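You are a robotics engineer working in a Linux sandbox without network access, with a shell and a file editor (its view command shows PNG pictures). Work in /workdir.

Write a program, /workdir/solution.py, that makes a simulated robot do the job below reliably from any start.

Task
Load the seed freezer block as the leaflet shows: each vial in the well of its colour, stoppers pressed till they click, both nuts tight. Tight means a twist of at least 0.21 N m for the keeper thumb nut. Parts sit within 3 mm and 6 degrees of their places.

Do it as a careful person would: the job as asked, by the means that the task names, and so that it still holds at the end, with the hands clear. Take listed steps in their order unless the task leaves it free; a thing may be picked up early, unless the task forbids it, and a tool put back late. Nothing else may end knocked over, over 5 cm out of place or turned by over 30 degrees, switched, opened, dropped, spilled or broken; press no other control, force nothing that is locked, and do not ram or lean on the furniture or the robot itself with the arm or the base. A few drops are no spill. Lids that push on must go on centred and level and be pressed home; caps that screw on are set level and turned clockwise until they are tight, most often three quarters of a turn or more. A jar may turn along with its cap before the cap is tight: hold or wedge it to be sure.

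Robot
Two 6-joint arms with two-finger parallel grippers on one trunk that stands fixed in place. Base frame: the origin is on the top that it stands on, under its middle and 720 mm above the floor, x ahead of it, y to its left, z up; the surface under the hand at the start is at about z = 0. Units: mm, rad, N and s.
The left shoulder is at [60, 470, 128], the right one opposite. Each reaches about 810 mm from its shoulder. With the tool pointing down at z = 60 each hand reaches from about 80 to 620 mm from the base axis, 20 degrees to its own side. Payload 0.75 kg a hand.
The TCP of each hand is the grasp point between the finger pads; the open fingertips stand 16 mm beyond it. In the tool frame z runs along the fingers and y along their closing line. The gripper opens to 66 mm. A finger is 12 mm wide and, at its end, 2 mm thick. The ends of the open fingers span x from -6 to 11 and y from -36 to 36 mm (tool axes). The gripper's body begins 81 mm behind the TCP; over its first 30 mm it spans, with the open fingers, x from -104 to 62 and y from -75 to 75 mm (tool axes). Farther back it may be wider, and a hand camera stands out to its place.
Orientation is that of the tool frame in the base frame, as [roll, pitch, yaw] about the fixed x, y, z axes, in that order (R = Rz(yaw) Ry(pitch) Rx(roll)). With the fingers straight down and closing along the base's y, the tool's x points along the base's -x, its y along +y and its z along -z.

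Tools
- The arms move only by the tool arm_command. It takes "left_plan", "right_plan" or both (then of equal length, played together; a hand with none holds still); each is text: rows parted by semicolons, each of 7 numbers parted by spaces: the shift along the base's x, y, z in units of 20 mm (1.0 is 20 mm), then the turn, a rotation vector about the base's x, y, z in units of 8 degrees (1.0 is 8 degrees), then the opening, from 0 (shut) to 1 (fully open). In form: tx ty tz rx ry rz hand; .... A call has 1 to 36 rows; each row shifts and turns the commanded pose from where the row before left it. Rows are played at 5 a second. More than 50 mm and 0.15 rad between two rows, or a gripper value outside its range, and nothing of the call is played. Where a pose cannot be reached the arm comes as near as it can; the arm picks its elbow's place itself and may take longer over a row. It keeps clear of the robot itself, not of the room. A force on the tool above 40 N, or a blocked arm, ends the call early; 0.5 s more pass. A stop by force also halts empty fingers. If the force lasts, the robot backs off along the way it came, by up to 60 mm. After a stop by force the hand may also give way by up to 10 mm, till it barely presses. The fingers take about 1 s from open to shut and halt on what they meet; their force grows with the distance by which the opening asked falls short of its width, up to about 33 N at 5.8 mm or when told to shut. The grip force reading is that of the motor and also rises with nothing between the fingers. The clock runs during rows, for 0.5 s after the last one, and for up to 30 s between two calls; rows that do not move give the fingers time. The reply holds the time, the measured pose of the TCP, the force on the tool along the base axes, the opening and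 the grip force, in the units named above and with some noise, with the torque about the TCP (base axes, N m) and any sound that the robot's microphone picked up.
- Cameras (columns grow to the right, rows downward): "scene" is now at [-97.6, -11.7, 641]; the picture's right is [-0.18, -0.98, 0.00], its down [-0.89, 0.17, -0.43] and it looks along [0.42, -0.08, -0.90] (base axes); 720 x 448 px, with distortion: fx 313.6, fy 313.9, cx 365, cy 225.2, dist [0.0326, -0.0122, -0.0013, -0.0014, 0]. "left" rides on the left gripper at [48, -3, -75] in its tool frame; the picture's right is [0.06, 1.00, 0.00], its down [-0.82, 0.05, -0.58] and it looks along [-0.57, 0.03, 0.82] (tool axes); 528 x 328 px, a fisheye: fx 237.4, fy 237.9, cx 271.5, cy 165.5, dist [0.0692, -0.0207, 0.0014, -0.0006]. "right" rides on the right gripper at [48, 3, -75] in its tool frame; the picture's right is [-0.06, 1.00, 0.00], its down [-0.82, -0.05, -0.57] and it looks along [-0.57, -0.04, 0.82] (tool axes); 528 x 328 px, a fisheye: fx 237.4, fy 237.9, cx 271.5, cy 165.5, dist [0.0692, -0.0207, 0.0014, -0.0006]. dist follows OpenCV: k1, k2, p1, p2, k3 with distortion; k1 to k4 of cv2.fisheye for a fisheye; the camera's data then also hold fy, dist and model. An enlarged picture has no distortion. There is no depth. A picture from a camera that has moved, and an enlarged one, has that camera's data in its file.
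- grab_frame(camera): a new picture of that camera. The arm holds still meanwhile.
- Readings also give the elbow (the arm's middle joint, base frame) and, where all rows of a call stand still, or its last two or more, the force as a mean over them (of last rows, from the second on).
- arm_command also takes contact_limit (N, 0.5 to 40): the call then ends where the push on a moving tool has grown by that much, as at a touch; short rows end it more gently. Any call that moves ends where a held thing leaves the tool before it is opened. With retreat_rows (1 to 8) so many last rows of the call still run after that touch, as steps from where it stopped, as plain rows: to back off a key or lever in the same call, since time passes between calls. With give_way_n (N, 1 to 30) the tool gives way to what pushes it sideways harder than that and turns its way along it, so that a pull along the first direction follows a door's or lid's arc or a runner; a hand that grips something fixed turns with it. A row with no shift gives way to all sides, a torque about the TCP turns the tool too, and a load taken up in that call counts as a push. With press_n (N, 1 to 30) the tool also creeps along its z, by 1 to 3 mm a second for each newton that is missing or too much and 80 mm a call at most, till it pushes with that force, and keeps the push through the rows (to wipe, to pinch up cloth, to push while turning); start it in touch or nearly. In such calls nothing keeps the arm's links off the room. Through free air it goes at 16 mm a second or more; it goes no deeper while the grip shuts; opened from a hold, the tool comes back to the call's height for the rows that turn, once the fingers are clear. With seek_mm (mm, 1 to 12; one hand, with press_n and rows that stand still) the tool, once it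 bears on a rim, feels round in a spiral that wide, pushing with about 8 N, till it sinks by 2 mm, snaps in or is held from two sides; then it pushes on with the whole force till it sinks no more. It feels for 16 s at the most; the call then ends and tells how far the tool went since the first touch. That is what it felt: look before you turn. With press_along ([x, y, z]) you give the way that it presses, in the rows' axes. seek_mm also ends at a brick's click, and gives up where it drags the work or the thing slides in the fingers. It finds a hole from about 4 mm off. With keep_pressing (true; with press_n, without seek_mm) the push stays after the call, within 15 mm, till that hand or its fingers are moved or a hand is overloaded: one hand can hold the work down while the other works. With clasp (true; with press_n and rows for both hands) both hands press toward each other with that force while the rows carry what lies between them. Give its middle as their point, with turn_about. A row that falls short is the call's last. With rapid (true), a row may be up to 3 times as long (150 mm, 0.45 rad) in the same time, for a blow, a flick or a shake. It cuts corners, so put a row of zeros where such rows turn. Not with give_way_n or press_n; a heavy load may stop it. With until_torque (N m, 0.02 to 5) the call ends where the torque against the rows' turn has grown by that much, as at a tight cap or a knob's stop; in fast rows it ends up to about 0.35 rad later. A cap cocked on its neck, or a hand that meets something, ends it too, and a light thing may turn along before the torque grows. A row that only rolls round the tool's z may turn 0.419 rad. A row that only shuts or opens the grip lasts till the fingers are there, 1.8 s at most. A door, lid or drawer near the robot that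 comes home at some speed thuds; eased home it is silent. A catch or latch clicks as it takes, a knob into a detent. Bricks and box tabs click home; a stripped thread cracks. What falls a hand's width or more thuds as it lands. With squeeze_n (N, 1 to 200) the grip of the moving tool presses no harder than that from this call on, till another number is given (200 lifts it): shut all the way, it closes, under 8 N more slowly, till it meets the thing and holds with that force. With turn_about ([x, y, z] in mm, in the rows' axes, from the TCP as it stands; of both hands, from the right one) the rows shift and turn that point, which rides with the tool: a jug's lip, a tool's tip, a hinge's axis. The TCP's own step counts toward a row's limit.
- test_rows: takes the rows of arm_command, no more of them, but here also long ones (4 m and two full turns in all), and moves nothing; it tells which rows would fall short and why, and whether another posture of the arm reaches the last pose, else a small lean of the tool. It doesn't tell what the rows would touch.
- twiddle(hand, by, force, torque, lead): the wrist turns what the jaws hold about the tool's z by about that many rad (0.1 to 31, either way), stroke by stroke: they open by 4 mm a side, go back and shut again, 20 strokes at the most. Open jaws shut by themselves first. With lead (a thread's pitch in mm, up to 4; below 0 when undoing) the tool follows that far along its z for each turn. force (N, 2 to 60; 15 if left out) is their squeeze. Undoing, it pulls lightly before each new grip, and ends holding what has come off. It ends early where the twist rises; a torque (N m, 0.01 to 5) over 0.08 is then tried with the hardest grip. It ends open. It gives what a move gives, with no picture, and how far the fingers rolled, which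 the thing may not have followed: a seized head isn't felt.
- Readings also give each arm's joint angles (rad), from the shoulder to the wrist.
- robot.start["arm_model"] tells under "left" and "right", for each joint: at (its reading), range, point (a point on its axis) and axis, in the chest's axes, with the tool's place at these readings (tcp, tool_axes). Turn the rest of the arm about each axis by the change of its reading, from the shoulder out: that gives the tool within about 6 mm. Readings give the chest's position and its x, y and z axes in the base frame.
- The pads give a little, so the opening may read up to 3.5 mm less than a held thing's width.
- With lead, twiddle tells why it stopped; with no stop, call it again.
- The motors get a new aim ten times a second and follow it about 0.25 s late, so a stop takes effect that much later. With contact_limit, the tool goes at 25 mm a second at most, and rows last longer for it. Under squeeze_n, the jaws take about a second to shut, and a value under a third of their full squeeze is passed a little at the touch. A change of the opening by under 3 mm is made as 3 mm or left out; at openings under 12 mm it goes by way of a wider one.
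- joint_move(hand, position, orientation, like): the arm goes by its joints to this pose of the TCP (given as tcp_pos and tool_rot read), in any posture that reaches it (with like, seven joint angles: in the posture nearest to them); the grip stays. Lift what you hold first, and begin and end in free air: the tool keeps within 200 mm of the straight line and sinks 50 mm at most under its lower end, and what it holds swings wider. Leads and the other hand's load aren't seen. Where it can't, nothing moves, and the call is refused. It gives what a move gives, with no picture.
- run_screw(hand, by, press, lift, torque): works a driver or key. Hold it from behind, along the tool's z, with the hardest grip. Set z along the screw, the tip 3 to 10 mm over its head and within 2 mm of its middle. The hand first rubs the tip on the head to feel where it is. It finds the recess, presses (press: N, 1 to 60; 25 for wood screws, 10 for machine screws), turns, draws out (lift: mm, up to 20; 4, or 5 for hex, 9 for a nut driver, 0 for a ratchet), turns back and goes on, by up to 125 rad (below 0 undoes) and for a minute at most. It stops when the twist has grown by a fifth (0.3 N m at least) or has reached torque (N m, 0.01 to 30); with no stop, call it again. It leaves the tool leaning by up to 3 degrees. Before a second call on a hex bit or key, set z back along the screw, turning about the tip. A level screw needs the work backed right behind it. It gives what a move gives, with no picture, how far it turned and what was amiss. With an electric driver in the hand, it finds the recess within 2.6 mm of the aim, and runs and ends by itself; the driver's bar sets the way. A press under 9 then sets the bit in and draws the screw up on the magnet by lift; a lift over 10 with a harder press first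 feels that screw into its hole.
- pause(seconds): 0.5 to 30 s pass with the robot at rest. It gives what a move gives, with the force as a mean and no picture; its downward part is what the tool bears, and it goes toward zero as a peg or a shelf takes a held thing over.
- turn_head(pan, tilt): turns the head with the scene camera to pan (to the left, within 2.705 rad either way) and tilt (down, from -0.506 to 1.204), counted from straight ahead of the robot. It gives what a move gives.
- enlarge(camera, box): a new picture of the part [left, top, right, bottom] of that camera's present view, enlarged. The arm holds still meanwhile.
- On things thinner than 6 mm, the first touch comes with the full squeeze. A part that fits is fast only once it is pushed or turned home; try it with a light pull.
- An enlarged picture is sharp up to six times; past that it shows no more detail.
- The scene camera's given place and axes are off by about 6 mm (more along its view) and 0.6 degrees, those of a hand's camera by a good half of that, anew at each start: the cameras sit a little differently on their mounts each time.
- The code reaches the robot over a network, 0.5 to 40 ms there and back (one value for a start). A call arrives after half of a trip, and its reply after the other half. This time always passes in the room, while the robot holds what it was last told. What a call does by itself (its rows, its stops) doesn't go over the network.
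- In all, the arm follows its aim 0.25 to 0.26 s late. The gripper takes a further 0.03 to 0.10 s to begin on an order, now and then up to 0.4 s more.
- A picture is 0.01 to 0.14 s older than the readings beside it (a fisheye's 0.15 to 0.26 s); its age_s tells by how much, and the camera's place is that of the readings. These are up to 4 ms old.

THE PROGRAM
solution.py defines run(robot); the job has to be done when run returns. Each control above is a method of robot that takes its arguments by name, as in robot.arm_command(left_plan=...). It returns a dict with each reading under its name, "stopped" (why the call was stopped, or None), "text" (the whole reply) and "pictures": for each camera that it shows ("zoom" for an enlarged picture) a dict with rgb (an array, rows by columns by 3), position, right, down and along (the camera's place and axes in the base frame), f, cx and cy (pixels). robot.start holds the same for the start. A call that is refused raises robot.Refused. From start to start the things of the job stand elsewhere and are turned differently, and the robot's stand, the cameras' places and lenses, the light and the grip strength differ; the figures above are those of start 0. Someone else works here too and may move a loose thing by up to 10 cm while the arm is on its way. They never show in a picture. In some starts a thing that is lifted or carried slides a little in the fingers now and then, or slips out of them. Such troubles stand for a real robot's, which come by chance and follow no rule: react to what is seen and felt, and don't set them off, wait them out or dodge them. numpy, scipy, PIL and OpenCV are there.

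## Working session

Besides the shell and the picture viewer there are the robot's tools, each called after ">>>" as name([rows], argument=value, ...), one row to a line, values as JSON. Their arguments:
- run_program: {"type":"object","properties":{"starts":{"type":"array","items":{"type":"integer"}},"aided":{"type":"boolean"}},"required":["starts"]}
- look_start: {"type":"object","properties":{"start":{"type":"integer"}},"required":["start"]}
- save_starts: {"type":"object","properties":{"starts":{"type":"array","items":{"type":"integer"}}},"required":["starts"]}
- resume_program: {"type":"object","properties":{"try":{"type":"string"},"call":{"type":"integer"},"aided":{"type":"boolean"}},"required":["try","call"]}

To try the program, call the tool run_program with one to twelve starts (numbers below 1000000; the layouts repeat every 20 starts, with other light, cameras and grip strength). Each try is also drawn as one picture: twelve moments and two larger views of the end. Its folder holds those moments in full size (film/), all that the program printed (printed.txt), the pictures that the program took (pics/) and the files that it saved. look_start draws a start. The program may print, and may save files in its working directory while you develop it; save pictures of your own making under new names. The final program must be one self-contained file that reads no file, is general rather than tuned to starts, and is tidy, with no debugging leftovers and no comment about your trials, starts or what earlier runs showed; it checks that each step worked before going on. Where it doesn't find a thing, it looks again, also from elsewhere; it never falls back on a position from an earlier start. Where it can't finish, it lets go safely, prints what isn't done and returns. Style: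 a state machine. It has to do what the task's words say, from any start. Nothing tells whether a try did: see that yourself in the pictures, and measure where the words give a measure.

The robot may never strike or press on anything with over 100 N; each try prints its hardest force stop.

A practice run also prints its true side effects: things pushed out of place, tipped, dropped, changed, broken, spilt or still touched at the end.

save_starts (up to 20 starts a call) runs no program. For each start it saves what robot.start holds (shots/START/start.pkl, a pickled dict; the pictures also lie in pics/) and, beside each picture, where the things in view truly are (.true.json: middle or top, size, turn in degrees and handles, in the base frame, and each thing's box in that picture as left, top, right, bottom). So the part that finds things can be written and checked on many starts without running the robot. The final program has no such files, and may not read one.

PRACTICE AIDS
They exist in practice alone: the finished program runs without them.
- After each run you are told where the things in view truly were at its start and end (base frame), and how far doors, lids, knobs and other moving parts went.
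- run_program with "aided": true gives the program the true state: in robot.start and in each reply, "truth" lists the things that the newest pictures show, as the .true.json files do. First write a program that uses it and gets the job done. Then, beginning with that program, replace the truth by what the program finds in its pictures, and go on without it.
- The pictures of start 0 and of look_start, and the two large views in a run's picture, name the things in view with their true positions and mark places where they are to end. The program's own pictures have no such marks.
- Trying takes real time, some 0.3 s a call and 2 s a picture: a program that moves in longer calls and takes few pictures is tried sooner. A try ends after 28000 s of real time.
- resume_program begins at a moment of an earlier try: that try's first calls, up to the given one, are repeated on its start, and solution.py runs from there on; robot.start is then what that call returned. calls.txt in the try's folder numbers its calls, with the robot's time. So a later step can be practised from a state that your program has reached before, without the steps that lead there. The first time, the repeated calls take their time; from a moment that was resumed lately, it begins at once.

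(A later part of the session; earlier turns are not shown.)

```bash
cd /workdir && cat src/10_kin.py src/20_view.py
```

```text
# ---------------------------------------------------------------- kinematics

class Kinematics:
    """An arm with the joints waist, shoulder, elbow, forearm roll, wrist pitch and wrist roll.

    The shoulder's angle counts from the vertical, and the elbow's from the stretched arm.
    """

    LOWEST = np.array([-2.2, -1.55, 0.45, -1.4, 0.3, -2.85])
    HIGHEST = np.array([2.2, 1.36, 2.8, 1.4, 2.12, 2.85])

    def __init__(self, model, chest):
        points = np.array(model["point"], float)
        self.shoulder = points[1] + [0, 0, chest[2]]
        self.upper = np.linalg.norm(points[3] - points[1])
        self.fore = np.linalg.norm(points[5] - points[3])
        self.hand = np.linalg.norm(np.array(model["tcp"]) - points[5])

    def links(self, q):
        """The places of the elbow and the wrist, and the pose of the tool."""
        a, b, c, d, e, f = np.moveaxis(np.asarray(q, float), -1, 0)
        waist = about(2, a)
        forearm = waist @ about(1, b + c)
        elbow = self.shoulder + self.upper * (waist @ about(1, b))[..., 2]
        wrist = elbow + self.fore * forearm[..., 2]
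        tool = forearm @ about(2, d) @ about(1, e) @ about(2, f)
        return elbow, wrist, pose(wrist + self.hand * tool[..., 2], tool)

    def tool(self, q):
        return self.links(q)[2]

    def joints(self, tool):
        """Joint angles for tool poses; a pose too far away gives a stretched elbow."""
        rotation = tool[..., :3, :3]
        x, y, z = np.moveaxis(tool[..., :3, 3] - self.hand * rotation[..., 2] - self.shoulder, -1, 0)
        a, out = np.arctan2(y, x), np.hypot(x, y)
        bend = (out ** 2 + z ** 2 - self.upper ** 2 - self.fore ** 2) / (2 * self.upper * self.fore)
        c = np.arccos(np.clip(bend, -1, 1))
        b = np.arctan2(out, z) - np.arctan2(self.fore * np.sin(c), self.upper + self.fore * np.cos(c))
        rest = np.swapaxes(about(2, a) @ about(1, b + c), -1, -2) @ rotation
        return np.stack([a, b, c, np.arctan2(rest[..., 1, 2], rest[..., 0, 2]),
                         np.arccos(np.clip(rest[..., 2, 2], -1, 1)),
                         np.arctan2(rest[..., 2, 1], -rest[..., 2, 0])], -1)

    def slack(self, q):
        """How far the joints are from the ends of their working range."""
        return np.minimum(q - self.LOWEST, self.HIGHEST - q).min(-1)

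    def axes(self, q):
        """The direction of each joint's axis and a point on it."""
        q = np.asarray(q, float)
        elbow, wrist, tool = self.links(q)
        waist = about(2, q[..., 0])
        forearm = waist @ about(1, q[..., 1] + q[..., 2])
        shoulder = np.broadcast_to(self.shoulder, wrist.shape)
        directions = [waist[..., 2], waist[..., 1], waist[..., 1], forearm[..., 2],
                      (forearm @ about(2, q[..., 3]))[..., 1], tool[..., :3, 2]]
        return np.stack(directions, -2), np.stack([shoulder, shoulder, elbow, wrist, wrist, wrist], -2)

    def torques(self, q, point, force):
        """The joint torques (N m) of a force at a point of the tool."""
        directions, points = self.axes(q)
        return (np.cross(point[..., None, :] - points, force) * directions).sum(-1) / 1000

    def weight_torques(self, q):
        elbow, wrist, tool = self.links(q)
        hand = tool[..., :3, 3] + tool[..., :3, :3] @ np.array([-15.0, 0.0, -110.0])
        return (self.torques(q, hand, -9 * UP)
                + self.torques(q, (elbow + wrist) / 2, -9 * UP) * [0, 1, 1, 0, 0, 0]
                + self.torques(q, (elbow + self.shoulder) / 2, -8 * UP) * [0, 1, 0, 0, 0, 0])


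# ---------------------------------------------------------------- pictures

def camera_pose(picture):
    axes = np.column_stack([picture["right"], picture["down"], picture["along"]])
    u, _, v = np.linalg.svd(axes)
    return pose(picture["position"], u @ v)


def lens_pixels(picture, local):
    """Where points, given in a camera's axes, lie in its whole (not enlarged) picture."""
    x, y, z = np.moveaxis(np.asarray(local, float), -1, 0)
    k, side = picture["dist"], np.hypot(x, y) + 1e-9
    if picture["model"] == "fisheye":
        angle = np.arctan2(side, z)
        scale = angle * (1 + k[0] * angle ** 2 + k[1] * angle ** 4) / side
    else:
        slope = np.minimum(side / np.maximum(z, 1e-3), 1.6)
        scale = slope * (1 + k[0] * slope ** 2 + k[1] * slope ** 4) / side
    return np.stack([picture["cx"] + picture["f"] * scale * x, picture["cy"] + picture["fy"] * scale * y], -1)


def box_around(picture, local, margin=4):
    """The part of a camera's picture that holds some points, for an enlargement."""
    pixels = lens_pixels(picture, local)
    size = np.array(picture["rgb"].shape[1::-1])
    low = np.clip(pixels.min(0) - margin, 0, size - 60)
    high = np.clip(pixels.max(0) + margin, low + 60, size)
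    return [int(v) for v in (*low, *high)]


def sample(image, pixels):
    shape = pixels.shape[:-1]
    if not pixels.size:
        return np.zeros(shape + image.shape[2:], image.dtype)
    grid = pixels.reshape(-1, shape[-1], 2).astype(np.float32)
    values = cv2.remap(image, grid[..., 0], grid[..., 1], cv2.INTER_LINEAR, borderMode=cv2.BORDER_REPLICATE)
    return values.reshape(shape + image.shape[2:])


def chroma(rgb):
    """Colour without brightness: the logarithms of red and of blue against green."""
    logs = np.log(np.asarray(rgb, np.float32) + 8)
    return np.stack([logs[..., 0] - logs[..., 1], logs[..., 2] - logs[..., 1]], -1)


class View:
    """An enlarged picture, which has no distortion, and the pose of its camera."""

    def __init__(self, picture, camera):
        self.rgb = cv2.GaussianBlur(picture["rgb"].astype(np.float32), (0, 0), 0.8)
        self.f, self.centre = picture["f"], np.array([picture["cx"], picture["cy"]]) - 0.5
        self.size = np.array(self.rgb.shape[1::-1])
        self.camera = camera
        self.covered = np.zeros(self.rgb.shape[:2], np.uint8)

    @property
    def eye(self):
        return self.camera[:3, 3]

    def local(self, points):
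        return (np.asarray(points, float) - self.eye) @ self.camera[:3, :3]

    def pixels(self, points):
        local = self.local(points)
        return self.centre + self.f * local[..., :2] / np.maximum(local[..., 2:], 1.0)

    def inside(self, pixels, margin=3):
        return ((pixels > margin) & (pixels < self.size - 1 - margin)).all(-1)

    def colours(self, points):
        return sample(self.rgb, self.pixels(points))

    def outline(self, hulls, grow=0):
        """A mask of convex bodies, each given by points of its hull."""
        mask = np.zeros_like(self.covered)
        for hull in hulls:
            if (self.local(hull)[:, 2] > 3).all():
                pixels = np.clip(self.pixels(hull), -20000, 20000)
                cv2.fillConvexPoly(mask, cv2.convexHull(pixels.round().astype(np.int32)), 1)
        return cv2.dilate(mask, np.ones((2 * grow + 1,) * 2, np.uint8)) if grow else mask

    def shows(self, pixels, covered):
        column, row = np.moveaxis(np.clip(pixels.round(), 0, self.size - 1).astype(int), -1, 0)
        return self.inside(pixels) & (covered[row, column] == 0)
```

```bash
cd /workdir && cat src/30_edges.py
```

```text
# ---------------------------------------------------------------- fitting outlines to pictures
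#
# An outline is an array of edge points, one a row: place (3), direction along the edge (3)
# and the colour step to expect across it (3, all zero where any step will do). The step is
# counted from the right of the edge's direction to its left, as the camera sees it.

def edges(points, tangents, step=(0, 0, 0)):
    points = np.asarray(points, float)
    return np.hstack([points, np.broadcast_to(tangents, points.shape), np.broadcast_to(step, points.shape)])


def circle_points(radius, z, count=48, centre=(0, 0)):
    angles = np.linspace(0, 2 * np.pi, count, endpoint=False)
    return np.column_stack([centre[0] + radius * np.cos(angles), centre[1] + radius * np.sin(angles),
                            np.full(count, float(z))])


def circle_edges(radius, z, count=48, centre=(0, 0), step=(0, 0, 0)):
    """A level circle; the step leads from its outside to its inside."""
    return edges(circle_points(radius, z, count, centre), np.cross(UP, circle_points(1, 0, count)), step)


def straight_edges(start, end, count, step=(0, 0, 0)):
    start, end = np.asarray(start, float), np.asarray(end, float)
    return edges(start + np.linspace(0.06, 0.94, count)[:, None] * (end - start), unit(end - start), step)


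def near_arc(radius, z, eye, step=(0, 0, 0), count=64):
    """The part of a cylinder's girth that faces the eye."""
    arc = circle_edges(radius, z, count, step=step)
    return arc[arc[:, :2] @ eye[:2] > radius * (radius + 0.12 * np.linalg.norm(eye[:2]))]


def flanks(radius, low, high, eye, count, step=(0, 0, 0)):
    """The two sides of a cylinder as the eye sees them; the step leads into the cylinder."""
    spread = np.arccos(min(1.0, radius / (np.linalg.norm(eye[:2]) + 1e-9)))
    bearing = np.arctan2(eye[1], eye[0])
    right, left = (radius * np.array([np.cos(bearing + s), np.sin(bearing + s)]) for s in (spread, -spread))
    return np.vstack([straight_edges([*right, low], [*right, high], count, step),
                      straight_edges([*left, high], [*left, low], count, step)])


def colour_step(name):
    """The direction in which the colour changes from something grey to a printed colour."""
    colour = np.array(PRINTED[name], float)
    return unit(colour - colour.mean())


def block_outline(eye):
    rings = [circle_edges(RING_RADIUS, BLOCK_TOP, 48, centre, colour_step(name) if name != "white" else (0, 0, 0))
             for name, centre in WELLS.items()]
    return np.vstack(rings)


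def vial_outline(eye):
    low, high = LABEL_SPAN
    return np.vstack([near_arc(12.1, low, eye), circle_edges(12.1, high, 48), flanks(12.1, low, high, eye, 20)])


def cartridge_outline(eye):
    top = HEIGHTS["cartridge"]
    return np.vstack([near_arc(12, 0.5, eye), circle_edges(12, top - 1, 48), flanks(12, 2, top - 2, eye, 28)])


def stopper_outline(eye):
    radius, low, high = SHAPES["stopper"][1]
    return np.vstack([circle_edges(radius, high - 0.4, 80), near_arc(radius, low, eye, count=80),
                      flanks(radius, low, high - 1, eye, 5)])


def nut_outline(eye):
    radius, low, high = SHAPES["nut"][1]
    return np.vstack([circle_edges(radius - 0.2, high, 72), near_arc(radius, low, eye, count=72),
                      circle_edges(3.5, high, 28, step=-unit(np.ones(3))), flanks(radius, low, high, eye, 5)])


def box_corners(half, z):
    return np.array([[half[0], half[1], z], [-half[0], half[1], z], [-half[0], -half[1], z], [half[0], -half[1], z]])


def box_hull(half, low, high):
    return np.vstack([box_corners(half, low), box_corners(half, high)])


def box_outline(half, low, high, eye, spacing, step=(0, 0, 0)):
    """The silhouette's level edges of a box seen from above; the step leads into the box."""
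    top, parts = box_corners(half, high), []
    for start, end in zip(top, np.roll(top, -1, 0)):
        faces_eye = np.cross(end - start, UP) @ (eye - start) > 0
        drop = (high - low) * faces_eye * UP
        parts.append(straight_edges(start - drop, end - drop, int(np.linalg.norm(end - start) / spacing) + 2, step))
    return np.vstack(parts)


def plate_outline(eye):
    darker = -unit(np.ones(3))
    handle = box_outline(HANDLE_HALF, PLATE_THICKNESS, HEIGHTS["plate"], eye, 2.0, darker)
    holes = [circle_edges(3.75, PLATE_THICKNESS, 16, centre) for centre in STUDS]
    return np.vstack([box_outline(PLATE_HALF, PLATE_THICKNESS, PLATE_THICKNESS, eye, 4.0), handle, *holes])


OUTLINES = {"vial": vial_outline, "cartridge": cartridge_outline, "stopper": stopper_outline,
            "nut": nut_outline, "plate": plate_outline}


def hulls_of(kind, where):
    """Convex bodies that a part is made of."""
    if kind == "plate":
        return [carry(where, box_hull(HANDLE_HALF, PLATE_THICKNESS, HEIGHTS["plate"]))]
    return [carry(where, np.vstack([circle_points(radius, low, 16), circle_points(radius, high, 16)]))
            for radius, low, high in SHAPES[kind]]


@dataclass
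class Fit:
    """The pose of a body as a picture shows it."""
    pose: np.ndarray
    information: np.ndarray     # of a small pose in the body's axes, from the picture alone
    share: float                # of the edge points in sight, those that were found
    count: int


def outline_in_view(view, outline, where):
    """An outline's points at a pose: the rows, their pixels and the normals (to the left) there."""
    rows = outline(carry(inverse(where), view.eye))
    pixels = view.pixels(carry(where, rows[:, :3]))
    along = unit(view.pixels(carry(where, rows[:, :3] + 0.1 * rows[:, 3:6])) - pixels)
    return rows, pixels, np.column_stack([along[:, 1], -along[:, 0]])


def step_strength(before, after, expected):
    """How strongly the colour changes, against the brightness, and in the expected way if given."""
    change = (after - before) / (0.5 * (before + after).mean(-1, keepdims=True) + 25)
    signed = (change * expected).sum(-1)
    return np.where(np.abs(expected).sum(-1) > 0, 1.3 * signed, np.linalg.norm(change, axis=-1))


def search_outline(view, outline, where, shifts, covered, blur):
    """The best of some shifts (base axes) of a body, by the edges under its outline."""
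    rows, pixels, normals = outline_in_view(view, outline, where)
    keep = slice(None, None, max(1, len(rows) // 120))
    rows, normals = rows[keep], normals[keep]
    pixels = view.pixels(carry(where, rows[:, :3]) + shifts[:, None])
    image = cv2.GaussianBlur(view.rgb, (0, 0), max(0.5, 0.6 * blur))
    gap = max(1.5, blur) * normals
    strength = step_strength(sample(image, pixels - gap), sample(image, pixels + gap), rows[:, 6:])
    shown = view.shows(pixels, covered)
    scores = (np.clip(strength, -0.05, 0.3) * shown).sum(1) / (shown.sum(1) + 0.15 * len(rows))
    return shifted(where, shifts[scores.argmax()])


def find_edges(view, pixels, normals, expected, reach):
    """For each edge point, how far along its normal the picture has an edge, and how clear it is."""
    offsets = np.arange(-np.ceil(reach) - 2, np.ceil(reach) + 2.1, 0.5)
    spots = pixels[:, None] + offsets[:, None] * normals[:, None]
    along = 1.2 * normals[:, None, ::-1] * [1, -1]
    profile = sum(sample(view.rgb, spots + k * along) for k in (-1, 0, 1)) / 3
    level = profile.mean(-1, keepdims=True).mean(1, keepdims=True) + 25
    change = (profile[:, 4:] - profile[:, :-4]) / level
    strength = np.where(np.abs(expected).sum(-1)[:, None] > 0, 1.3 * (change * expected[:, None]).sum(-1),
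                        np.linalg.norm(change, axis=-1))
    offsets = offsets[2:-2]
    peak = (strength[:, 1:-1] >= strength[:, :-2]) & (strength[:, 1:-1] > strength[:, 2:])
    merit = np.sqrt(np.maximum(strength[:, 1:-1], 0)) * peak * np.exp(-0.5 * (offsets[1:-1] / reach) ** 2)
    best, every = merit.argmax(1) + 1, np.arange(len(pixels))
    left, top, right = (strength[every, best + k] for k in (-1, 0, 1))
    finer = np.clip(0.5 * (left - right) / np.minimum(left - 2 * top + right, -1e-6), -0.5, 0.5)
    return offsets[best] + 0.5 * finer, top * peak[every, best - 1]


def fit_outline(view, outline, where, spread, covered, reach, faintest=0.035):
    """Refines a body's pose. The spread is its uncertainty beforehand (shift and turn, body axes)."""
    prior, first = np.diag(1 / np.asarray(spread, float) ** 2), where
    fit = Fit(where, np.zeros((6, 6)), 0.0, 0)
    for span in np.maximum(reach * np.array([1, 0.7, 0.45, 0.3, 0.2, 0, 0]), 1.5):
        rows, pixels, normals = outline_in_view(view, outline, where)
        shown = view.shows(pixels, covered)
        if shown.sum() < 12:
            return Fit(where, np.zeros((6, 6)), 0.0, 0)
        rows, pixels, normals = rows[shown], pixels[shown], normals[shown]
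        offsets, strength = find_edges(view, pixels, normals, rows[:, 6:], span)
        nudges = small_pose(np.diag([0.1, 0.1, 0.1, 1e-3, 1e-3, 1e-3]))
        moved = view.pixels(carry(where @ nudges, rows[:, :3])) - pixels
        slopes = (moved * normals).sum(-1).T / [0.1, 0.1, 0.1, 1e-3, 1e-3, 1e-3]
        noise = max(0.5, 0.3 * span)
        away, change = pose_vector(inverse(first) @ where), np.zeros(6)
        for _ in range(5):
            misses = offsets - slopes @ change
            weights = (strength > faintest) / (1 + (misses / noise) ** 2) / (2.5 * noise) ** 2
            information = slopes.T @ (weights[:, None] * slopes)
            change = np.linalg.solve(information + prior, slopes.T @ (weights * offsets) - prior @ away)
        where = where @ small_pose(change)
        scale = view.f / np.linalg.norm(where[:3, 3] - view.eye)
        found = (strength > faintest) & (np.abs(misses) < max(1.0, 0.35 * scale))
        fit = Fit(where, information, found.mean(), int(found.sum()))
    return fit


def shift_grid(reach, step, axes):
    """A round grid of shifts in the plane of two directions."""
    ticks = np.arange(-np.floor(reach / step), np.floor(reach / step) + 1) * step
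    grid = np.stack(np.meshgrid(ticks, ticks), -1).reshape(-1, 2)
    return grid[np.linalg.norm(grid, axis=1) <= reach] @ np.asarray(axes, float)


def locate(view, outline, where, reach, spread, covered, axes=np.eye(3)[:2]):
    """Finds a body up to reach from where it is expected, and fits it there."""
    scale = view.f / np.linalg.norm(where[:3, 3] - view.eye)
    step = max(0.7, reach / 14)
    where = search_outline(view, outline, where, shift_grid(reach, step, axes), covered, 0.8 * step * scale)
    return fit_outline(view, outline, where, spread, covered, max(3.0, 1.6 * step * scale))
```

```bash
cd /workdir && cat src/40_arm.py src/45_calib.py
```

```text
# ---------------------------------------------------------------- the arms

FULL_OPENING = 66.0

# A joint stands still while its command is within this band of it (friction).
LAG_LOW = np.array([-0.003, -0.021, -0.010, -0.003, -0.0045, -0.003])
LAG_HIGH = np.array([0.003, 0.011, 0.008, 0.003, 0.0045, 0.003])
STIFFNESS = np.array([90.0, 115.0, 215.0, 35.0, 70.0, 14.0])    # N m / rad


def finger_hulls(width):
    """The corners of the two fingers, in the tool's axes."""
    sections = ((16.0, -4.0, 9.0, 2.5), (-42.0, -18.0, 22.0, 27.0), (-70.0, -18.0, 22.0, 27.0))
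    return [np.array([(x, side * (width / 2 + y), z) for z, back, front, thick in sections
                      for x in (back, front) for y in (0, thick)]) for side in (-1, 1)]


class Arm:
    """Moves one arm by its true tool pose, which is the reading corrected by the calibration."""

    # Calibration: joint offsets (6), give of the joints under their load (6), camera mount (6).
    USUAL = np.zeros(18)
    SPREAD = np.array([0.012, 0.012, 0.015, 0.035, 0.035, 0.035,
                       1e-5, 0.003, 0.003, 0.01, 0.01, 1e-5,
                       2.5, 2.5, 2.5, 0.006, 0.006, 0.006])

    def __init__(self, robot, side):
        self.robot, self.side, self.reply = robot, side, robot.start
        self.kin = Kinematics(robot.start["arm_model"][side], robot.start["chest position"])
        self.lens = robot.start["pictures"][side]
        self.mount = inverse(self.reading()) @ camera_pose(self.lens)
        self.errors = self.USUAL.copy()
        self.aim = self.motors()
        self.opening = self.read("grip_width")
        self.heard = []

    # readings

    def read(self, name):
        return self.reply[f"{self.side}_{name}"]

    def reading(self):
        return pose(self.read("tcp_pos"), Rotation.from_euler("xyz", self.read("tool_rot")).as_matrix())

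    def motors(self):
        return self.kin.joints(self.reading())

    def motor_torques(self):
        q = self.motors()
        wrist = self.kin.links(q)[1]
        return -self.kin.torques(q, wrist, np.array(self.read("wrist_force"))) - self.kin.axes(q)[0] @ self.read("torque")

    # calibration

    def joint_errors(self, q, errors):
        return errors[:6] + errors[6:12] * self.kin.weight_torques(q)

    def true_tool(self, motors):
        return self.kin.tool(motors + self.joint_errors(motors, self.errors))

    def true_camera(self, motors, errors):
        return self.kin.tool(motors + self.joint_errors(motors, errors)) @ self.mount @ small_pose(errors[12:])

    def camera_mount(self):
        return self.mount @ small_pose(self.errors[12:])

    def tool(self):
        return self.true_tool(self.motors())

    def motors_for(self, tool):
        q = self.kin.joints(tool)
        return q - self.joint_errors(q - self.joint_errors(q, self.errors), self.errors)

    # pictures

    def look(self, points):
        """An enlarged picture of some points. The view also has the motors' angles and the tool's pose."""
        local = carry(inverse(self.tool() @ self.camera_mount()), points)
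        picture = self.robot.enlarge(camera=self.side, box=box_around(self.lens, local))["pictures"]["zoom"]
        motors = self.kin.joints(camera_pose(picture) @ inverse(self.mount))
        view = View(picture, self.true_camera(motors, self.errors))
        view.motors, view.tool = motors, self.true_tool(motors)
        view.covered = view.outline([carry(view.tool, hull) for hull in finger_hulls(self.read("grip_width"))], 3)
        return view

    # motion

    def call(self, control, **arguments):
        self.reply = getattr(self.robot, control)(**arguments)
        return self.reply["stopped"]

    def play(self, aims, **options):
        """Plays commands, given as motor angles, one a row. Returns why it was stopped, if it was."""
        rows, last = [], self.kin.tool(self.aim)
        for tool in self.kin.tool(np.array(aims)):
            step = np.r_[tool[:3, 3] - last[:3, 3], turn_vector(tool[:3, :3] @ last[:3, :3].T)]
            parts = int(max(np.linalg.norm(step[:3]) / 49, np.linalg.norm(step[3:]) / 0.145)) + 1
            row = np.r_[step[:3] / parts / 20, np.degrees(step[3:]) / parts / 8, self.opening / FULL_OPENING]
            rows += [" ".join(f"{v:.5f}" for v in row)] * parts
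            last = tool
        for first in range(0, len(rows), 36):
            stopped = self.call("arm_command", **{f"{self.side}_plan": "; ".join(rows[first:first + 36])}, **options)
            if stopped:
                self.feel_aim()
                return stopped
        self.aim = np.array(aims[-1])
        return None

    def feel_aim(self):
        """Tells the command from the motors' torques, after the robot has set it by itself."""
        self.aim = self.motors() + self.motor_torques() / STIFFNESS * [0, 1, 1, 1, 1, 0]

    def led(self, tools):
        """Commands that lead each joint through the poses by as much as its friction holds it back."""
        q = self.motors()
        lag, aims = np.clip(self.aim - q, LAG_LOW, LAG_HIGH), []
        for goal in self.motors_for(tools):
            lag = np.clip(lag + 20 * (goal - q), LAG_LOW, LAG_HIGH)
            aims.append(goal + lag)
            q = goal
        return aims, lag

    def follow(self, tools, **options):
        """Goes through poses in free air."""
        aims, lag = self.led(tools)
        stopped = self.play(aims + aims[-1:], **options)
        if not stopped:
            self.aim = self.motors() + lag
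        return stopped

    def settle(self, goal, tolerance=0.5, tries=3):
        """Comes to a pose with every joint last moved the way that it goes in a descent from there."""
        q = self.motors_for(goal)
        down = self.motors_for(shifted(goal, -15 * UP)) - q
        way = np.where(np.abs(down) > 0.0015, np.sign(down), 1.0)
        lag = np.where(way > 0, LAG_HIGH, LAG_LOW)
        for _ in range(tries):
            back = way * 1.35 * (LAG_HIGH - LAG_LOW)
            stopped = self.play([q + lag - share * back for share in (1, 1, 0.3, 0.08, 0, 0)])
            if stopped:
                return stopped
            self.aim = self.motors() + lag
            miss = self.tool()[:3, 3] - goal[:3, 3]
            if np.linalg.norm(miss[:2]) < tolerance and abs(miss[2]) < 2.5 * tolerance:
                break
        return None

    def open_to(self, width, **options):
        self.opening = float(np.clip(width, 0, FULL_OPENING))
        return self.play([self.aim], **options)


class Calibration:
    """Fits the arms' errors, the scene camera's pose and the block's pose to all views of the rings."""

    SCENE_SPREAD = np.array([5.0, 5.0, 7.0, 0.009, 0.009, 0.009])
    SLOP = np.diag(np.array([0.35, 0.35, 0.35, 0.002, 0.002, 0.002]) ** 2)

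    def __init__(self, arms):
        self.arms = list(arms)
        self.scene_error = np.zeros(6)
        self.block_places = []      # x, y and yaw; one more whenever the block turns out to have moved
        self.sightings = {source: [] for source in (*self.arms, "scene")}

    @property
    def block(self):
        return flat_pose(*self.block_places[-1])

    def new_block_place(self, where):
        self.block_places.append(np.array([where[0, 3], where[1, 3], yaw_of(where)]))

    def add(self, source, told, view, fit):
        """A sighting of the block. Told are an arm's motor angles, or the scene camera's given pose."""
        spread = np.linalg.inv(fit.information + 1e-4 * np.eye(6)) + self.SLOP
        self.sightings[source].append((told, inverse(view.camera) @ fit.pose, len(self.block_places) - 1,
                                       np.linalg.inv(np.linalg.cholesky(spread))))

    def misses(self, source, errors, places):
        if not self.sightings[source]:
            return np.zeros((0, 6))
        told, seen, place, whiten = (np.array(column) for column in zip(*self.sightings[source]))
        cameras = told @ small_pose(errors) if source == "scene" else source.true_camera(told, errors)
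        x, y, yaw = places[place].T
        blocks = pose(np.column_stack([x, y, 0 * x]), about(2, yaw))
        return (whiten @ pose_vector(inverse(blocks) @ cameras @ seen)[..., None])[..., 0]

    def solve(self):
        sources = [*self.arms, "scene"]
        values = np.concatenate([*(arm.errors for arm in self.arms), self.scene_error, *self.block_places])
        usual = np.concatenate([*(arm.USUAL for arm in self.arms), np.zeros(6), *self.block_places])
        spread = np.concatenate([*(arm.SPREAD for arm in self.arms), self.SCENE_SPREAD,
                                 np.tile([200.0, 200.0, 2.0], len(self.block_places))])

        def all_misses(v):
            *errors, places = np.split(v, [18, 36, 42])
            return np.vstack([self.misses(s, e, places.reshape(-1, 3)) for s, e in zip(sources, errors)])

        for _ in range(3):
            misses = all_misses(values)
            weights = np.repeat(1 / np.sqrt(1 + (misses ** 2).sum(1) / 30), 6)
            slopes = np.column_stack([(all_misses(values + 1e-3 * step) - misses).ravel() / 1e-3 * weights
                                      for step in np.diag(spread)])
            values = values - spread * np.linalg.solve(
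                slopes.T @ slopes + np.eye(len(values)), slopes.T @ (misses.ravel() * weights) + (values - usual) / spread)
        self.arms[0].errors, self.arms[1].errors, self.scene_error, places = np.split(values, [18, 36, 42])
        self.block_places = list(places.reshape(-1, 3))


def calibration_poses(arm, block, count):
    """Poses above the studs' height from which the hand camera sees the rings, chosen to tell the most."""
    random = np.random.default_rng(0)
    centre, n = block[:3, 3] + BLOCK_TOP * UP, 3000
    places = centre + np.column_stack([random.uniform(-220, 220, (n, 2)), random.uniform(120, 190, n)])
    heading = np.arctan2(*(places - arm.kin.shoulder)[:, 1::-1].T)
    rotations = (about(2, heading) @ about(0, random.uniform(-0.25, 0.25, n))
                 @ about(1, np.pi - random.uniform(-0.15, 0.45, n)) @ about(2, random.uniform(-2.4, 2.4, n)))
    tools = pose(places, rotations)
    q = arm.kin.joints(tools)
    rings = carry(block, [(*well, BLOCK_TOP) for well in WELLS.values()])
    local = carry(inverse(tools @ arm.mount), rings)
    pixels = lens_pixels(arm.lens, local) / arm.lens["rgb"].shape[1::-1]
    distance = np.linalg.norm(local.mean(1), axis=1)
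    good = ((arm.kin.slack(q) > 0.05) & (q[:, 2] > 0.7) & (np.abs(pixels[..., 0] - 0.5) < 0.3).all(1)
            & (pixels[..., 1] > 0.03).all(1) & (pixels[..., 1] < 0.62).all(1) & (distance < 330)
            & (places[:, 0] < 480) & (np.hypot(*places[:, :2].T) > 185))
    q, tools, distance = q[good], tools[good], distance[good]
    cameras = arm.true_camera(q, arm.USUAL)
    slopes = np.stack([pose_vector(inverse(block) @ arm.true_camera(q, arm.USUAL + 1e-3 * step) @ inverse(cameras) @ block)
                       for step in np.diag(arm.SPREAD)], -1) / 1e-3
    slopes /= np.array([0.4, 0.4, 0.5, 0.005, 0.005, 0.003])[:, None] * (distance / 200)[:, None, None] ** 2
    gains, known, chosen = np.swapaxes(slopes, 1, 2) @ slopes, np.eye(len(arm.SPREAD)), []
    for _ in range(min(count, len(q))):
        chosen.append(np.linalg.slogdet(known + gains)[1].argmax())
        known = known + gains[chosen[-1]]
    return tools[sorted(chosen, key=lambda i: q[i, 5])]
```

```bash
cd /workdir && cat dev/hooks.py dev/e1.py
```

```text
# ---- development only
import pickle as _pickle, time as _time
np.set_printoptions(precision=2, suppress=True, linewidth=170)
_LOG=[]
def dbg(*a):
    with open('dbg.txt','a') as f: print(*a,file=f)
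class Spy:
    def __init__(s,r): s._r=r; s.start=r.start; s.Refused=r.Refused; s.n=0; s.truth=r.start.get('truth'); s.t=0
    def __getattr__(s,name):
        fn=getattr(s._r,name)
        def call(**k):
            r=fn(**k); s.n+=1
            if r.get('truth'): s.truth=r['truth']
            s.t=r.get('t',s.t)
            _LOG.append((s.n,name,k,{a:v for a,v in r.items() if a!='pictures'}))
            return r
        return call
def save_log(r):
    _pickle.dump(_LOG,open('calls.pkl','wb')); _pickle.dump(r.start,open('start.pkl','wb'))
def joint_line(arm,tool,step=0.09):
    q0,q1=arm.kin.joints(arm.tool()),arm.kin.joints(tool)
    n=int(np.ceil((np.abs(q1-q0)*[1.4,1.4,1.2,1,1,0.8]).max()/step))+1
    return arm.kin.tool(q0+np.arange(1,n+1)[:,None]/n*(q1-q0))
def park(arm):
    return arm.follow(joint_line(arm,pose((290,arm.kin.shoulder[1],230),tool_rotation(0,0))))
def true_block(robot):
    b=[t for t in robot.truth if 'block' in t['name']][0]; return flat_pose(*b['centre'][:2],np.radians(b['yaw']))
def ring_points(block): return carry(block,box_corners((100,55),BLOCK_TOP))
def sight(arm,cal,reach=30):
    v=arm.look(ring_points(cal.block))
    f=locate(v,block_outline,cal.block,reach,[10,10,10,.07,.07,.07],v.covered)
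    f=fit_outline(v,block_outline,f.pose,[10,10,10,.07,.07,.07],v.covered,4)
    return v,f
def run(robot):
    robot=Spy(robot); arms=[Arm(robot,s) for s in('left','right')]; cal=Calibration(arms)
    cal.new_block_place(true_block(robot)); D=[]
    for a in arms: park(a)
    for a in arms:
        P=calibration_poses(a,cal.block,16)
        for T in list(P[::2])+list(P[1::2][::-1]):
            st=a.follow(joint_line(a,T)); miss=a.tool()[:3,3]-T[:3,3]; rd=a.reading()
            v,f=sight(a,cal)
            D.append((a.side,'cal',v.motors,inverse(v.camera)@f.pose,f.information,f.share,rd,a.motor_torques(),robot.n))
            dbg(a.side,st,'miss',miss,'blk',pose_vector(inverse(cal.block)@f.pose)*[1,1,1,57,57,57],'%.2f'%f.share,f.count)
            if f.share>.6: cal.add(a,v.motors,v,f); cal.solve()
        c=cal.block[:3,3]; d=unit((c-a.kin.shoulder)*[1,1,0]); r=min(520,np.linalg.norm((c-a.kin.shoulder)[:2])-10)
        G=pose(a.kin.shoulder*[1,1,0]+d*r+[0,0,140],tool_rotation(np.arctan2(d[1],d[0]),0.05))
        a.follow(joint_line(a,G)); rng=np.random.default_rng(0)
        for i in range(14):
            T=shifted(G,rng.normal(size=3)*2)
            if i<8: a.settle(T,tries=1)
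            else: a.follow(line(a.tool(),shifted(G,rng.normal(size=3)*6),5))
            miss=a.tool()[:3,3]-T[:3,3]; rd=a.reading()
            v,f=sight(a,cal,8)
            D.append((a.side,'fine',v.motors,inverse(v.camera)@f.pose,f.information,f.share,rd,a.motor_torques(),robot.n))
            dbg(a.side,'settle miss',miss,'pic-read',v.tool[:3,3]-a.tool()[:3,3],'blk',pose_vector(inverse(cal.block)@f.pose)*[1,1,1,57,57,57],'%.2f'%f.share,f.count)
        park(a); dbg(a.errors*([57]*6+[1000]*6+[1]*3+[57]*3))
    _pickle.dump(D,open('D.pkl','wb')); save_log(robot)
```

View /workdir/start0/pics/000_scene.png

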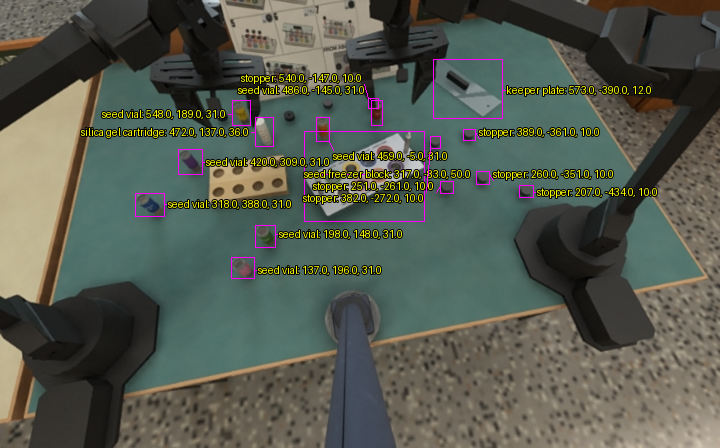

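```bash
cd /workdir && cat runs/009_start1/dbg.txt | head -70; ls runs/009_start1; python3 -c "
import json;print(json.dumps(json.load(open('shots/0/pics/000_scene.true.json')))[:2500])"; ls shots/0 shots/0/pics
```

```text
left None miss [ 4.45  0.3  -9.57] blk [-5.99 -5.08  7.85 -1.66 -0.12  1.3 ] 0.95 321
left None miss [-2.98 -0.23 -3.53] blk [-0.33 -0.56  0.33 -0.26  0.06  0.  ] 0.94 343
left None miss [0.81 1.34 4.46] blk [-0.14  0.9  -0.18  0.59 -0.48  0.17] 0.96 295
left None miss [ 0.68 -0.95  1.23] blk [-0.61  3.23 -1.15  0.29  0.32  0.03] 1.00 346
left None miss [-0.37  1.24  4.11] blk [ 1.24 -0.35  1.34 -0.57 -0.06 -0.31] 0.98 370
left None miss [ 0.66 -1.12 -5.8 ] blk [-0.57  1.53 -0.28  0.26 -0.02  0.09] 0.97 370
left None miss [ 0.07  0.31 -5.6 ] blk [-0.71  0.44  0.19  0.09 -0.01  0.1 ] 0.97 364
left None miss [-0.35  0.57  7.63] blk [ 0.04 -0.03  0.15 -0.03  0.01  0.07] 1.00 384
left None miss [-0.81 -0.46 -0.66] blk [ 0.09 -0.08 -0.06 -0.    0.02  0.04] 1.00 376
left None miss [ 0.79 -2.12  0.34] blk [-0.36  0.72  0.04  0.   -0.17 -0.02] 0.97 330
left None miss [ 0.06  1.86 -5.85] blk [ 0.37 -0.13  0.2  -0.06 -0.16  0.07] 0.97 361
left None miss [-0.06 -0.38  9.39] blk [ 0.12  0.08  0.27 -0.3   0.06 -0.07] 0.98 377
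left None miss [-1.21 -0.9  -2.91] blk [-0.28 -0.11 -0.4  -0.52  0.13 -0.04] 0.97 372
left None miss [ 3.1  -1.67 -1.25] blk [ 1.02 -0.02 -0.34 -0.03 -0.    0.43] 0.99 359
left None miss [-1.77  2.96  0.93] blk [-0.18 -0.08 -0.17 -0.02 -0.02  0.05] 0.97 320
left None miss [ 0.34 -0.71 -0.89] blk [ 0.05  0.23  0.09 -0.31  0.08 -0.03] 0.94 344
left settle miss [1.22 0.   0.02] pic-read [-0.37  1.43  0.2 ] blk [-0.68 -0.19 -0.23 -0.34  0.19 -0.02] 0.97 350
left settle miss [-0.03  0.2   0.75] pic-read [-0.42  1.08  0.3 ] blk [-0.7  -0.17 -0.02 -0.33  0.21 -0.  ] 0.98 356
left settle miss [-1.47  0.9  -0.79] pic-read [-0.68  0.98  0.09] blk [-0.53 -0.57 -0.22 -0.32  0.17 -0.02] 0.98 351
left settle miss [0.21 0.43 2.72] pic-read [-0.13  1.59  0.35] blk [-0.88 -0.11 -0.04 -0.33  0.2  -0.02] 0.98 357
left settle miss [ 1.88 -0.42 -1.52] pic-read [-0.39  1.3   0.03] blk [-0.51 -0.   -0.24 -0.25  0.16 -0.02] 0.98 360
left settle miss [-0.88  0.09  1.05] pic-read [-0.52  1.22  0.26] blk [-0.64 -0.21 -0.15 -0.31  0.17 -0.01] 0.98 358
left settle miss [ 0.74  0.01 -0.47] pic-read [-0.75  1.51  0.07] blk [-0.9  -0.47 -0.04 -0.26  0.18 -0.02] 0.98 353
left settle miss [-0.45 -0.02  0.86] pic-read [-0.61  1.25  0.02] blk [-0.59 -0.06 -0.21 -0.36  0.19 -0.01] 0.98 353
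left settle miss [-8.25 -3.83 -0.04] pic-read [-0.47  1.16  0.18] blk [-0.58 -0.23  0.09 -0.3   0.14 -0.02] 0.97 356
left settle miss [ 5.3  -0.43  3.81] pic-read [-0.27  1.17  0.33] blk [-0.49  0.09  0.28 -0.34  0.15 -0.  ] 0.97 346
left settle miss [10.26 -5.68  9.02] pic-read [-0.3   1.15 -0.06] blk [-0.57 -0.01  0.03 -0.38  0.18 -0.03] 0.94 321
left settle miss [-4.86  7.4   8.84] pic-read [-0.19  1.29  0.24] blk [-0.85 -0.06 -0.01 -0.31  0.12 -0.02] 0.98 360
left settle miss [-10.    -3.94   6.2 ] pic-read [-0.43  1.52  0.41] blk [-0.58 -0.19  0.25 -0.34  0.17  0.  ] 0.97 356
left settle miss [ 6.32 -7.01 -3.82] pic-read [-0.28  1.25  0.11] blk [-0.47  0.03  0.14 -0.37  0.19 -0.01] 0.99 345
[ 0.    0.98  0.03  1.46 -0.79  0.56  0.   -0.51 -0.66  3.42 11.03 -0.   -4.12 -2.33  1.03 -0.   -0.05  0.06]
right None miss [-0.55 -0.53 -7.29] blk [ 6.25 -3.5  -0.59 -0.6  -0.54 -0.36] 0.97 373
right None miss [ 0.74  0.28 -2.4 ] blk [-0.73 -1.29 -0.62 -0.13  0.21 -0.1 ] 0.97 373
right None miss [ 0.07 -1.12 -6.78] blk [ 0.52 -0.02 -0.13  0.12 -0.07  0.04] 0.98 374
right None miss [-0.85  0.02  4.75] blk [ 2.42  2.9   1.41 -0.08 -0.13 -0.2 ] 1.00 370
right None miss [0.95 2.29 8.84] blk [-3.52 -1.54  1.49 -0.36  0.46  0.09] 1.00 384
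right None miss [ 0.5  -1.72 -5.12] blk [ 0.64 -0.55 -0.09 -0.07  0.15 -0.08] 0.98 374
right None miss [-0.54 -0.53 -6.45] blk [-0.55 -0.1  -0.17  0.02  0.14 -0.09] 1.00 365
right None miss [-0.47  2.21  5.17] blk [-0.52  1.68  1.41 -0.09  0.02 -0.28] 1.00 216
right None miss [-0.86 -1.24 -3.71] blk [ 0.15 -0.34 -0.12 -0.67  0.06  0.06] 1.00 227
right None miss [0.52 1.64 0.12] blk [-0.43  0.46  0.28 -0.46  0.07  0.07] 1.00 214
right None miss [-0.18 -2.07 -1.11] blk [ 0.99 -0.89 -0.31 -0.19  0.06  0.06] 0.99 374
right None miss [ 0.88 -0.42  0.81] blk [ 0.21 -0.16 -0.38 -0.25 -0.09  0.09] 1.00 384
right None miss [-0.2  -0.43  0.35] blk [ 0.2  -0.38 -0.04 -0.21 -0.14  0.01] 1.00 384
right None miss [-0.26 -3.94 -0.63] blk [ 0.17 -0.47  0.16 -0.3   0.05  0.19] 1.00 358
right None miss [0.6  4.87 3.81] blk [ 0.16 -0.2   0.08 -0.14 -0.05  0.09] 0.99 380
right None miss [ 1.33 -0.53 -2.44] blk [ 1.1   0.06  0.46 -0.05  0.03  0.11] 0.97 374
right settle miss [-0.99 -1.38 -7.4 ] pic-read [-1.54 -0.29 -0.31] blk [ 0.25 -0.36 -0.21 -0.13  0.27  0.01] 0.98 363
right settle miss [0.86 0.83 1.72] pic-read [-1.74 -0.07 -0.23] blk [ 0.33 -0.2  -0.69 -0.17  0.23 -0.  ] 0.97 361
right settle miss [ 0.17 -0.76  4.85] pic-read [-1.79 -0.08 -0.32] blk [ 0.36 -0.4  -0.35 -0.16  0.23  0.01] 0.97 358
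right settle miss [-0.33 -0.97 -2.03] pic-read [-1.63 -0.11 -0.18] blk [ 0.09 -0.35 -0.07 -0.16  0.25  0.06] 0.98 367
right settle miss [ 0.67  0.41 -0.06] pic-read [-1.52  0.08 -0.12] blk [ 0.1  -0.45 -0.98 -0.22  0.2   0.04] 0.98 369
right settle miss [-0.88  0.26 -0.02] pic-read [-1.61 -0.13 -0.32] blk [ 0.12 -0.54 -0.55 -0.2   0.27  0.01] 0.98 367
right settle miss [-0.17  1.26  0.95] pic-read [-1.44 -0.1  -0.04] blk [ 0.13 -0.13 -0.57 -0.16  0.24  0.01] 0.97 359
right settle miss [ 0.26 -1.43 -5.21] pic-read [-1.63 -0.12 -0.26] blk [ 0.26 -0.28 -0.08 -0.15  0.27  0.05] 0.98 360
right settle miss [-7.57 -1.97  2.63] pic-read [-1.71  0.05  0.03] blk [ 0.13 -0.32 -0.02 -0.16  0.27  0.01] 0.98 373
right settle miss [5.94 0.26 9.19] pic-read [-1.65  0.11 -0.25] blk [ 0.04 -0.15 -0.07 -0.19  0.24  0.05] 0.98 361
right settle miss [10.32 -7.99  3.44] pic-read [-1.58 -0.27 -0.61] blk [ 0.39 -0.23 -0.62 -0.15  0.28  0.04] 1.00 363
right settle miss [-4.39  9.27 15.56] pic-read [-1.64  0.2  -0.26] blk [-0.17 -0.24  0.   -0.16  0.24 -0.03] 0.96 363
right settle miss [-11.12  -3.61  -4.28] pic-read [-1.63 -0.13 -0.09] blk [ 0.12 -0.31 -0.67 -0.15  0.3   0.02] 0.98 378
right settle miss [ 7.23 -7.58 -4.33] pic-read [-1.7  -0.12 -0.2 ] blk [ 0.38  0.26 -0.51 -0.1   0.31  0.05] 1.00 367
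[ 0.13  0.94 -0.37 -0.56 -1.35  0.33  0.   -0.43  0.05  9.91 17.97 -0.    0.75  3.8  -1.68 -0.36  0.08  0.06]
D.pkl
calls.pkl
calls.txt
dbg.txt
film
film.png
pics
printed.txt
solution.py
start.pkl
{"time_s": 0.0, "things": [{"name": "seed freezer block", "centre": [317.0, -83.0, 50.0], "size": [254.0, 116.0, 99.0], "yaw": 109.0, "tilt": 0, "foot_top_z": [0.0, 100.0], "box": [304, 131, 424, 221]}, {"name": "seed vial", "centre": [486.0, -145.0, 31.0], "size": [24.0, 24.0, 62.0], "yaw": -50.0, "tilt": 0, "foot_top_z": [0.0, 62.0], "box": [371, 100, 382, 125]}, {"name": "seed vial", "centre": [318.0, 388.0, 31.0], "size": [24.0, 24.0, 62.0], "yaw": -95.0, "tilt": 0, "foot_top_z": [0.0, 62.0], "box": [135, 193, 164, 216]}, {"name": "seed vial", "centre": [548.0, 189.0, 31.0], "size": [24.0, 24.0, 62.0], "yaw": -68.0, "tilt": 0, "foot_top_z": [0.0, 62.0], "box": [232, 100, 250, 125]}, {"name": "seed vial", "centre": [198.0, 148.0, 31.0], "size": [24.0, 24.0, 62.0], "yaw": -114.0, "tilt": 0, "foot_top_z": [0.0, 62.0], "box": [255, 225, 275, 247]}, {"name": "seed vial", "centre": [420.0, 309.0, 31.0], "size": [24.0, 24.0, 62.0], "yaw": 73.0, "tilt": 0, "foot_top_z": [0.0, 62.0], "box": [178, 149, 202, 174]}, {"name": "seed vial", "centre": [459.0, -5.0, 31.0], "size": [24.0, 24.0, 62.0], "yaw": -104.0, "tilt": 0, "foot_top_z": [0.0, 62.0], "box": [316, 117, 329, 141]}, {"name": "seed vial", "centre": [137.0, 196.0, 31.0], "size": [24.0, 24.0, 62.0], "yaw": 137.0, "tilt": 0, "foot_top_z": [0.0, 62.0], "box": [231, 257, 254, 278]}, {"name": "silica gel cartridge", "centre": [472.0, 137.0, 36.0], "size": [24.0, 24.0, 72.0], "yaw": 101.0, "tilt": 0, "foot_top_z": [0.0, 73.0], "box": [255, 117, 273, 146]}, {"name": "keeper plate", "centre": [573.0, -390.0, 12.0], "size": [254.0, 78.0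, 23.0], "yaw": -150.0, "tilt": 0, "foot_top_z": [0.0, 23.0], "box": [433, 59, 502, 118]}, {"name": "stopper", "centre": [207.0, -434.0, 10.0], "size": [26.0, 26.0, 19.0], "yaw": 174.0, "tilt": 0, "foot_top_z": [0.0, 19.0], "box": [519, 185, 533, 197]}, {"name": "stopper", "centre": [540.0, -147.0, 10.0], "size": [26.0, 26.0, 19.0], "yaw": -80.0, "tilt": 0, "foot_top_z": [0.0, 19.0], "box": [368, 98, 378, 108]}, {"name": "stopper", "centre": [251.0, -261.0, 10.0], "size": [26.0, 26.0, 19.0], "yaw": 67.0, "tilt": 0, "foot_top_z": [0.0, 19.0], "box": [440, 181, 453, 193]}, {"name": "stopper", "centre": [260.0, -351.0, 10.0], "size": [26.0, 26.0, 19.0], "yaw": -11.0, "tilt": 0, "foot_top_z": [0.0, 19.0], "box": [476, 171, 489, 184]}, {"name": "stopper", "centre": [389.0, -361.0, 10.0], "size": [26.0, 26.0, 19.0], "yaw": -118.0, "tilt": 0, "foot_top_z": [0.0, 19.0], "box": [463, 129, 47
shots/0:
pics
start.pkl

shots/0/pics:
000_left.json
000_left.png
000_left.true.json
000_right.json
000_right.png
000_right.true.json
000_scene.json
000_scene.png
000_scene.true.json
```

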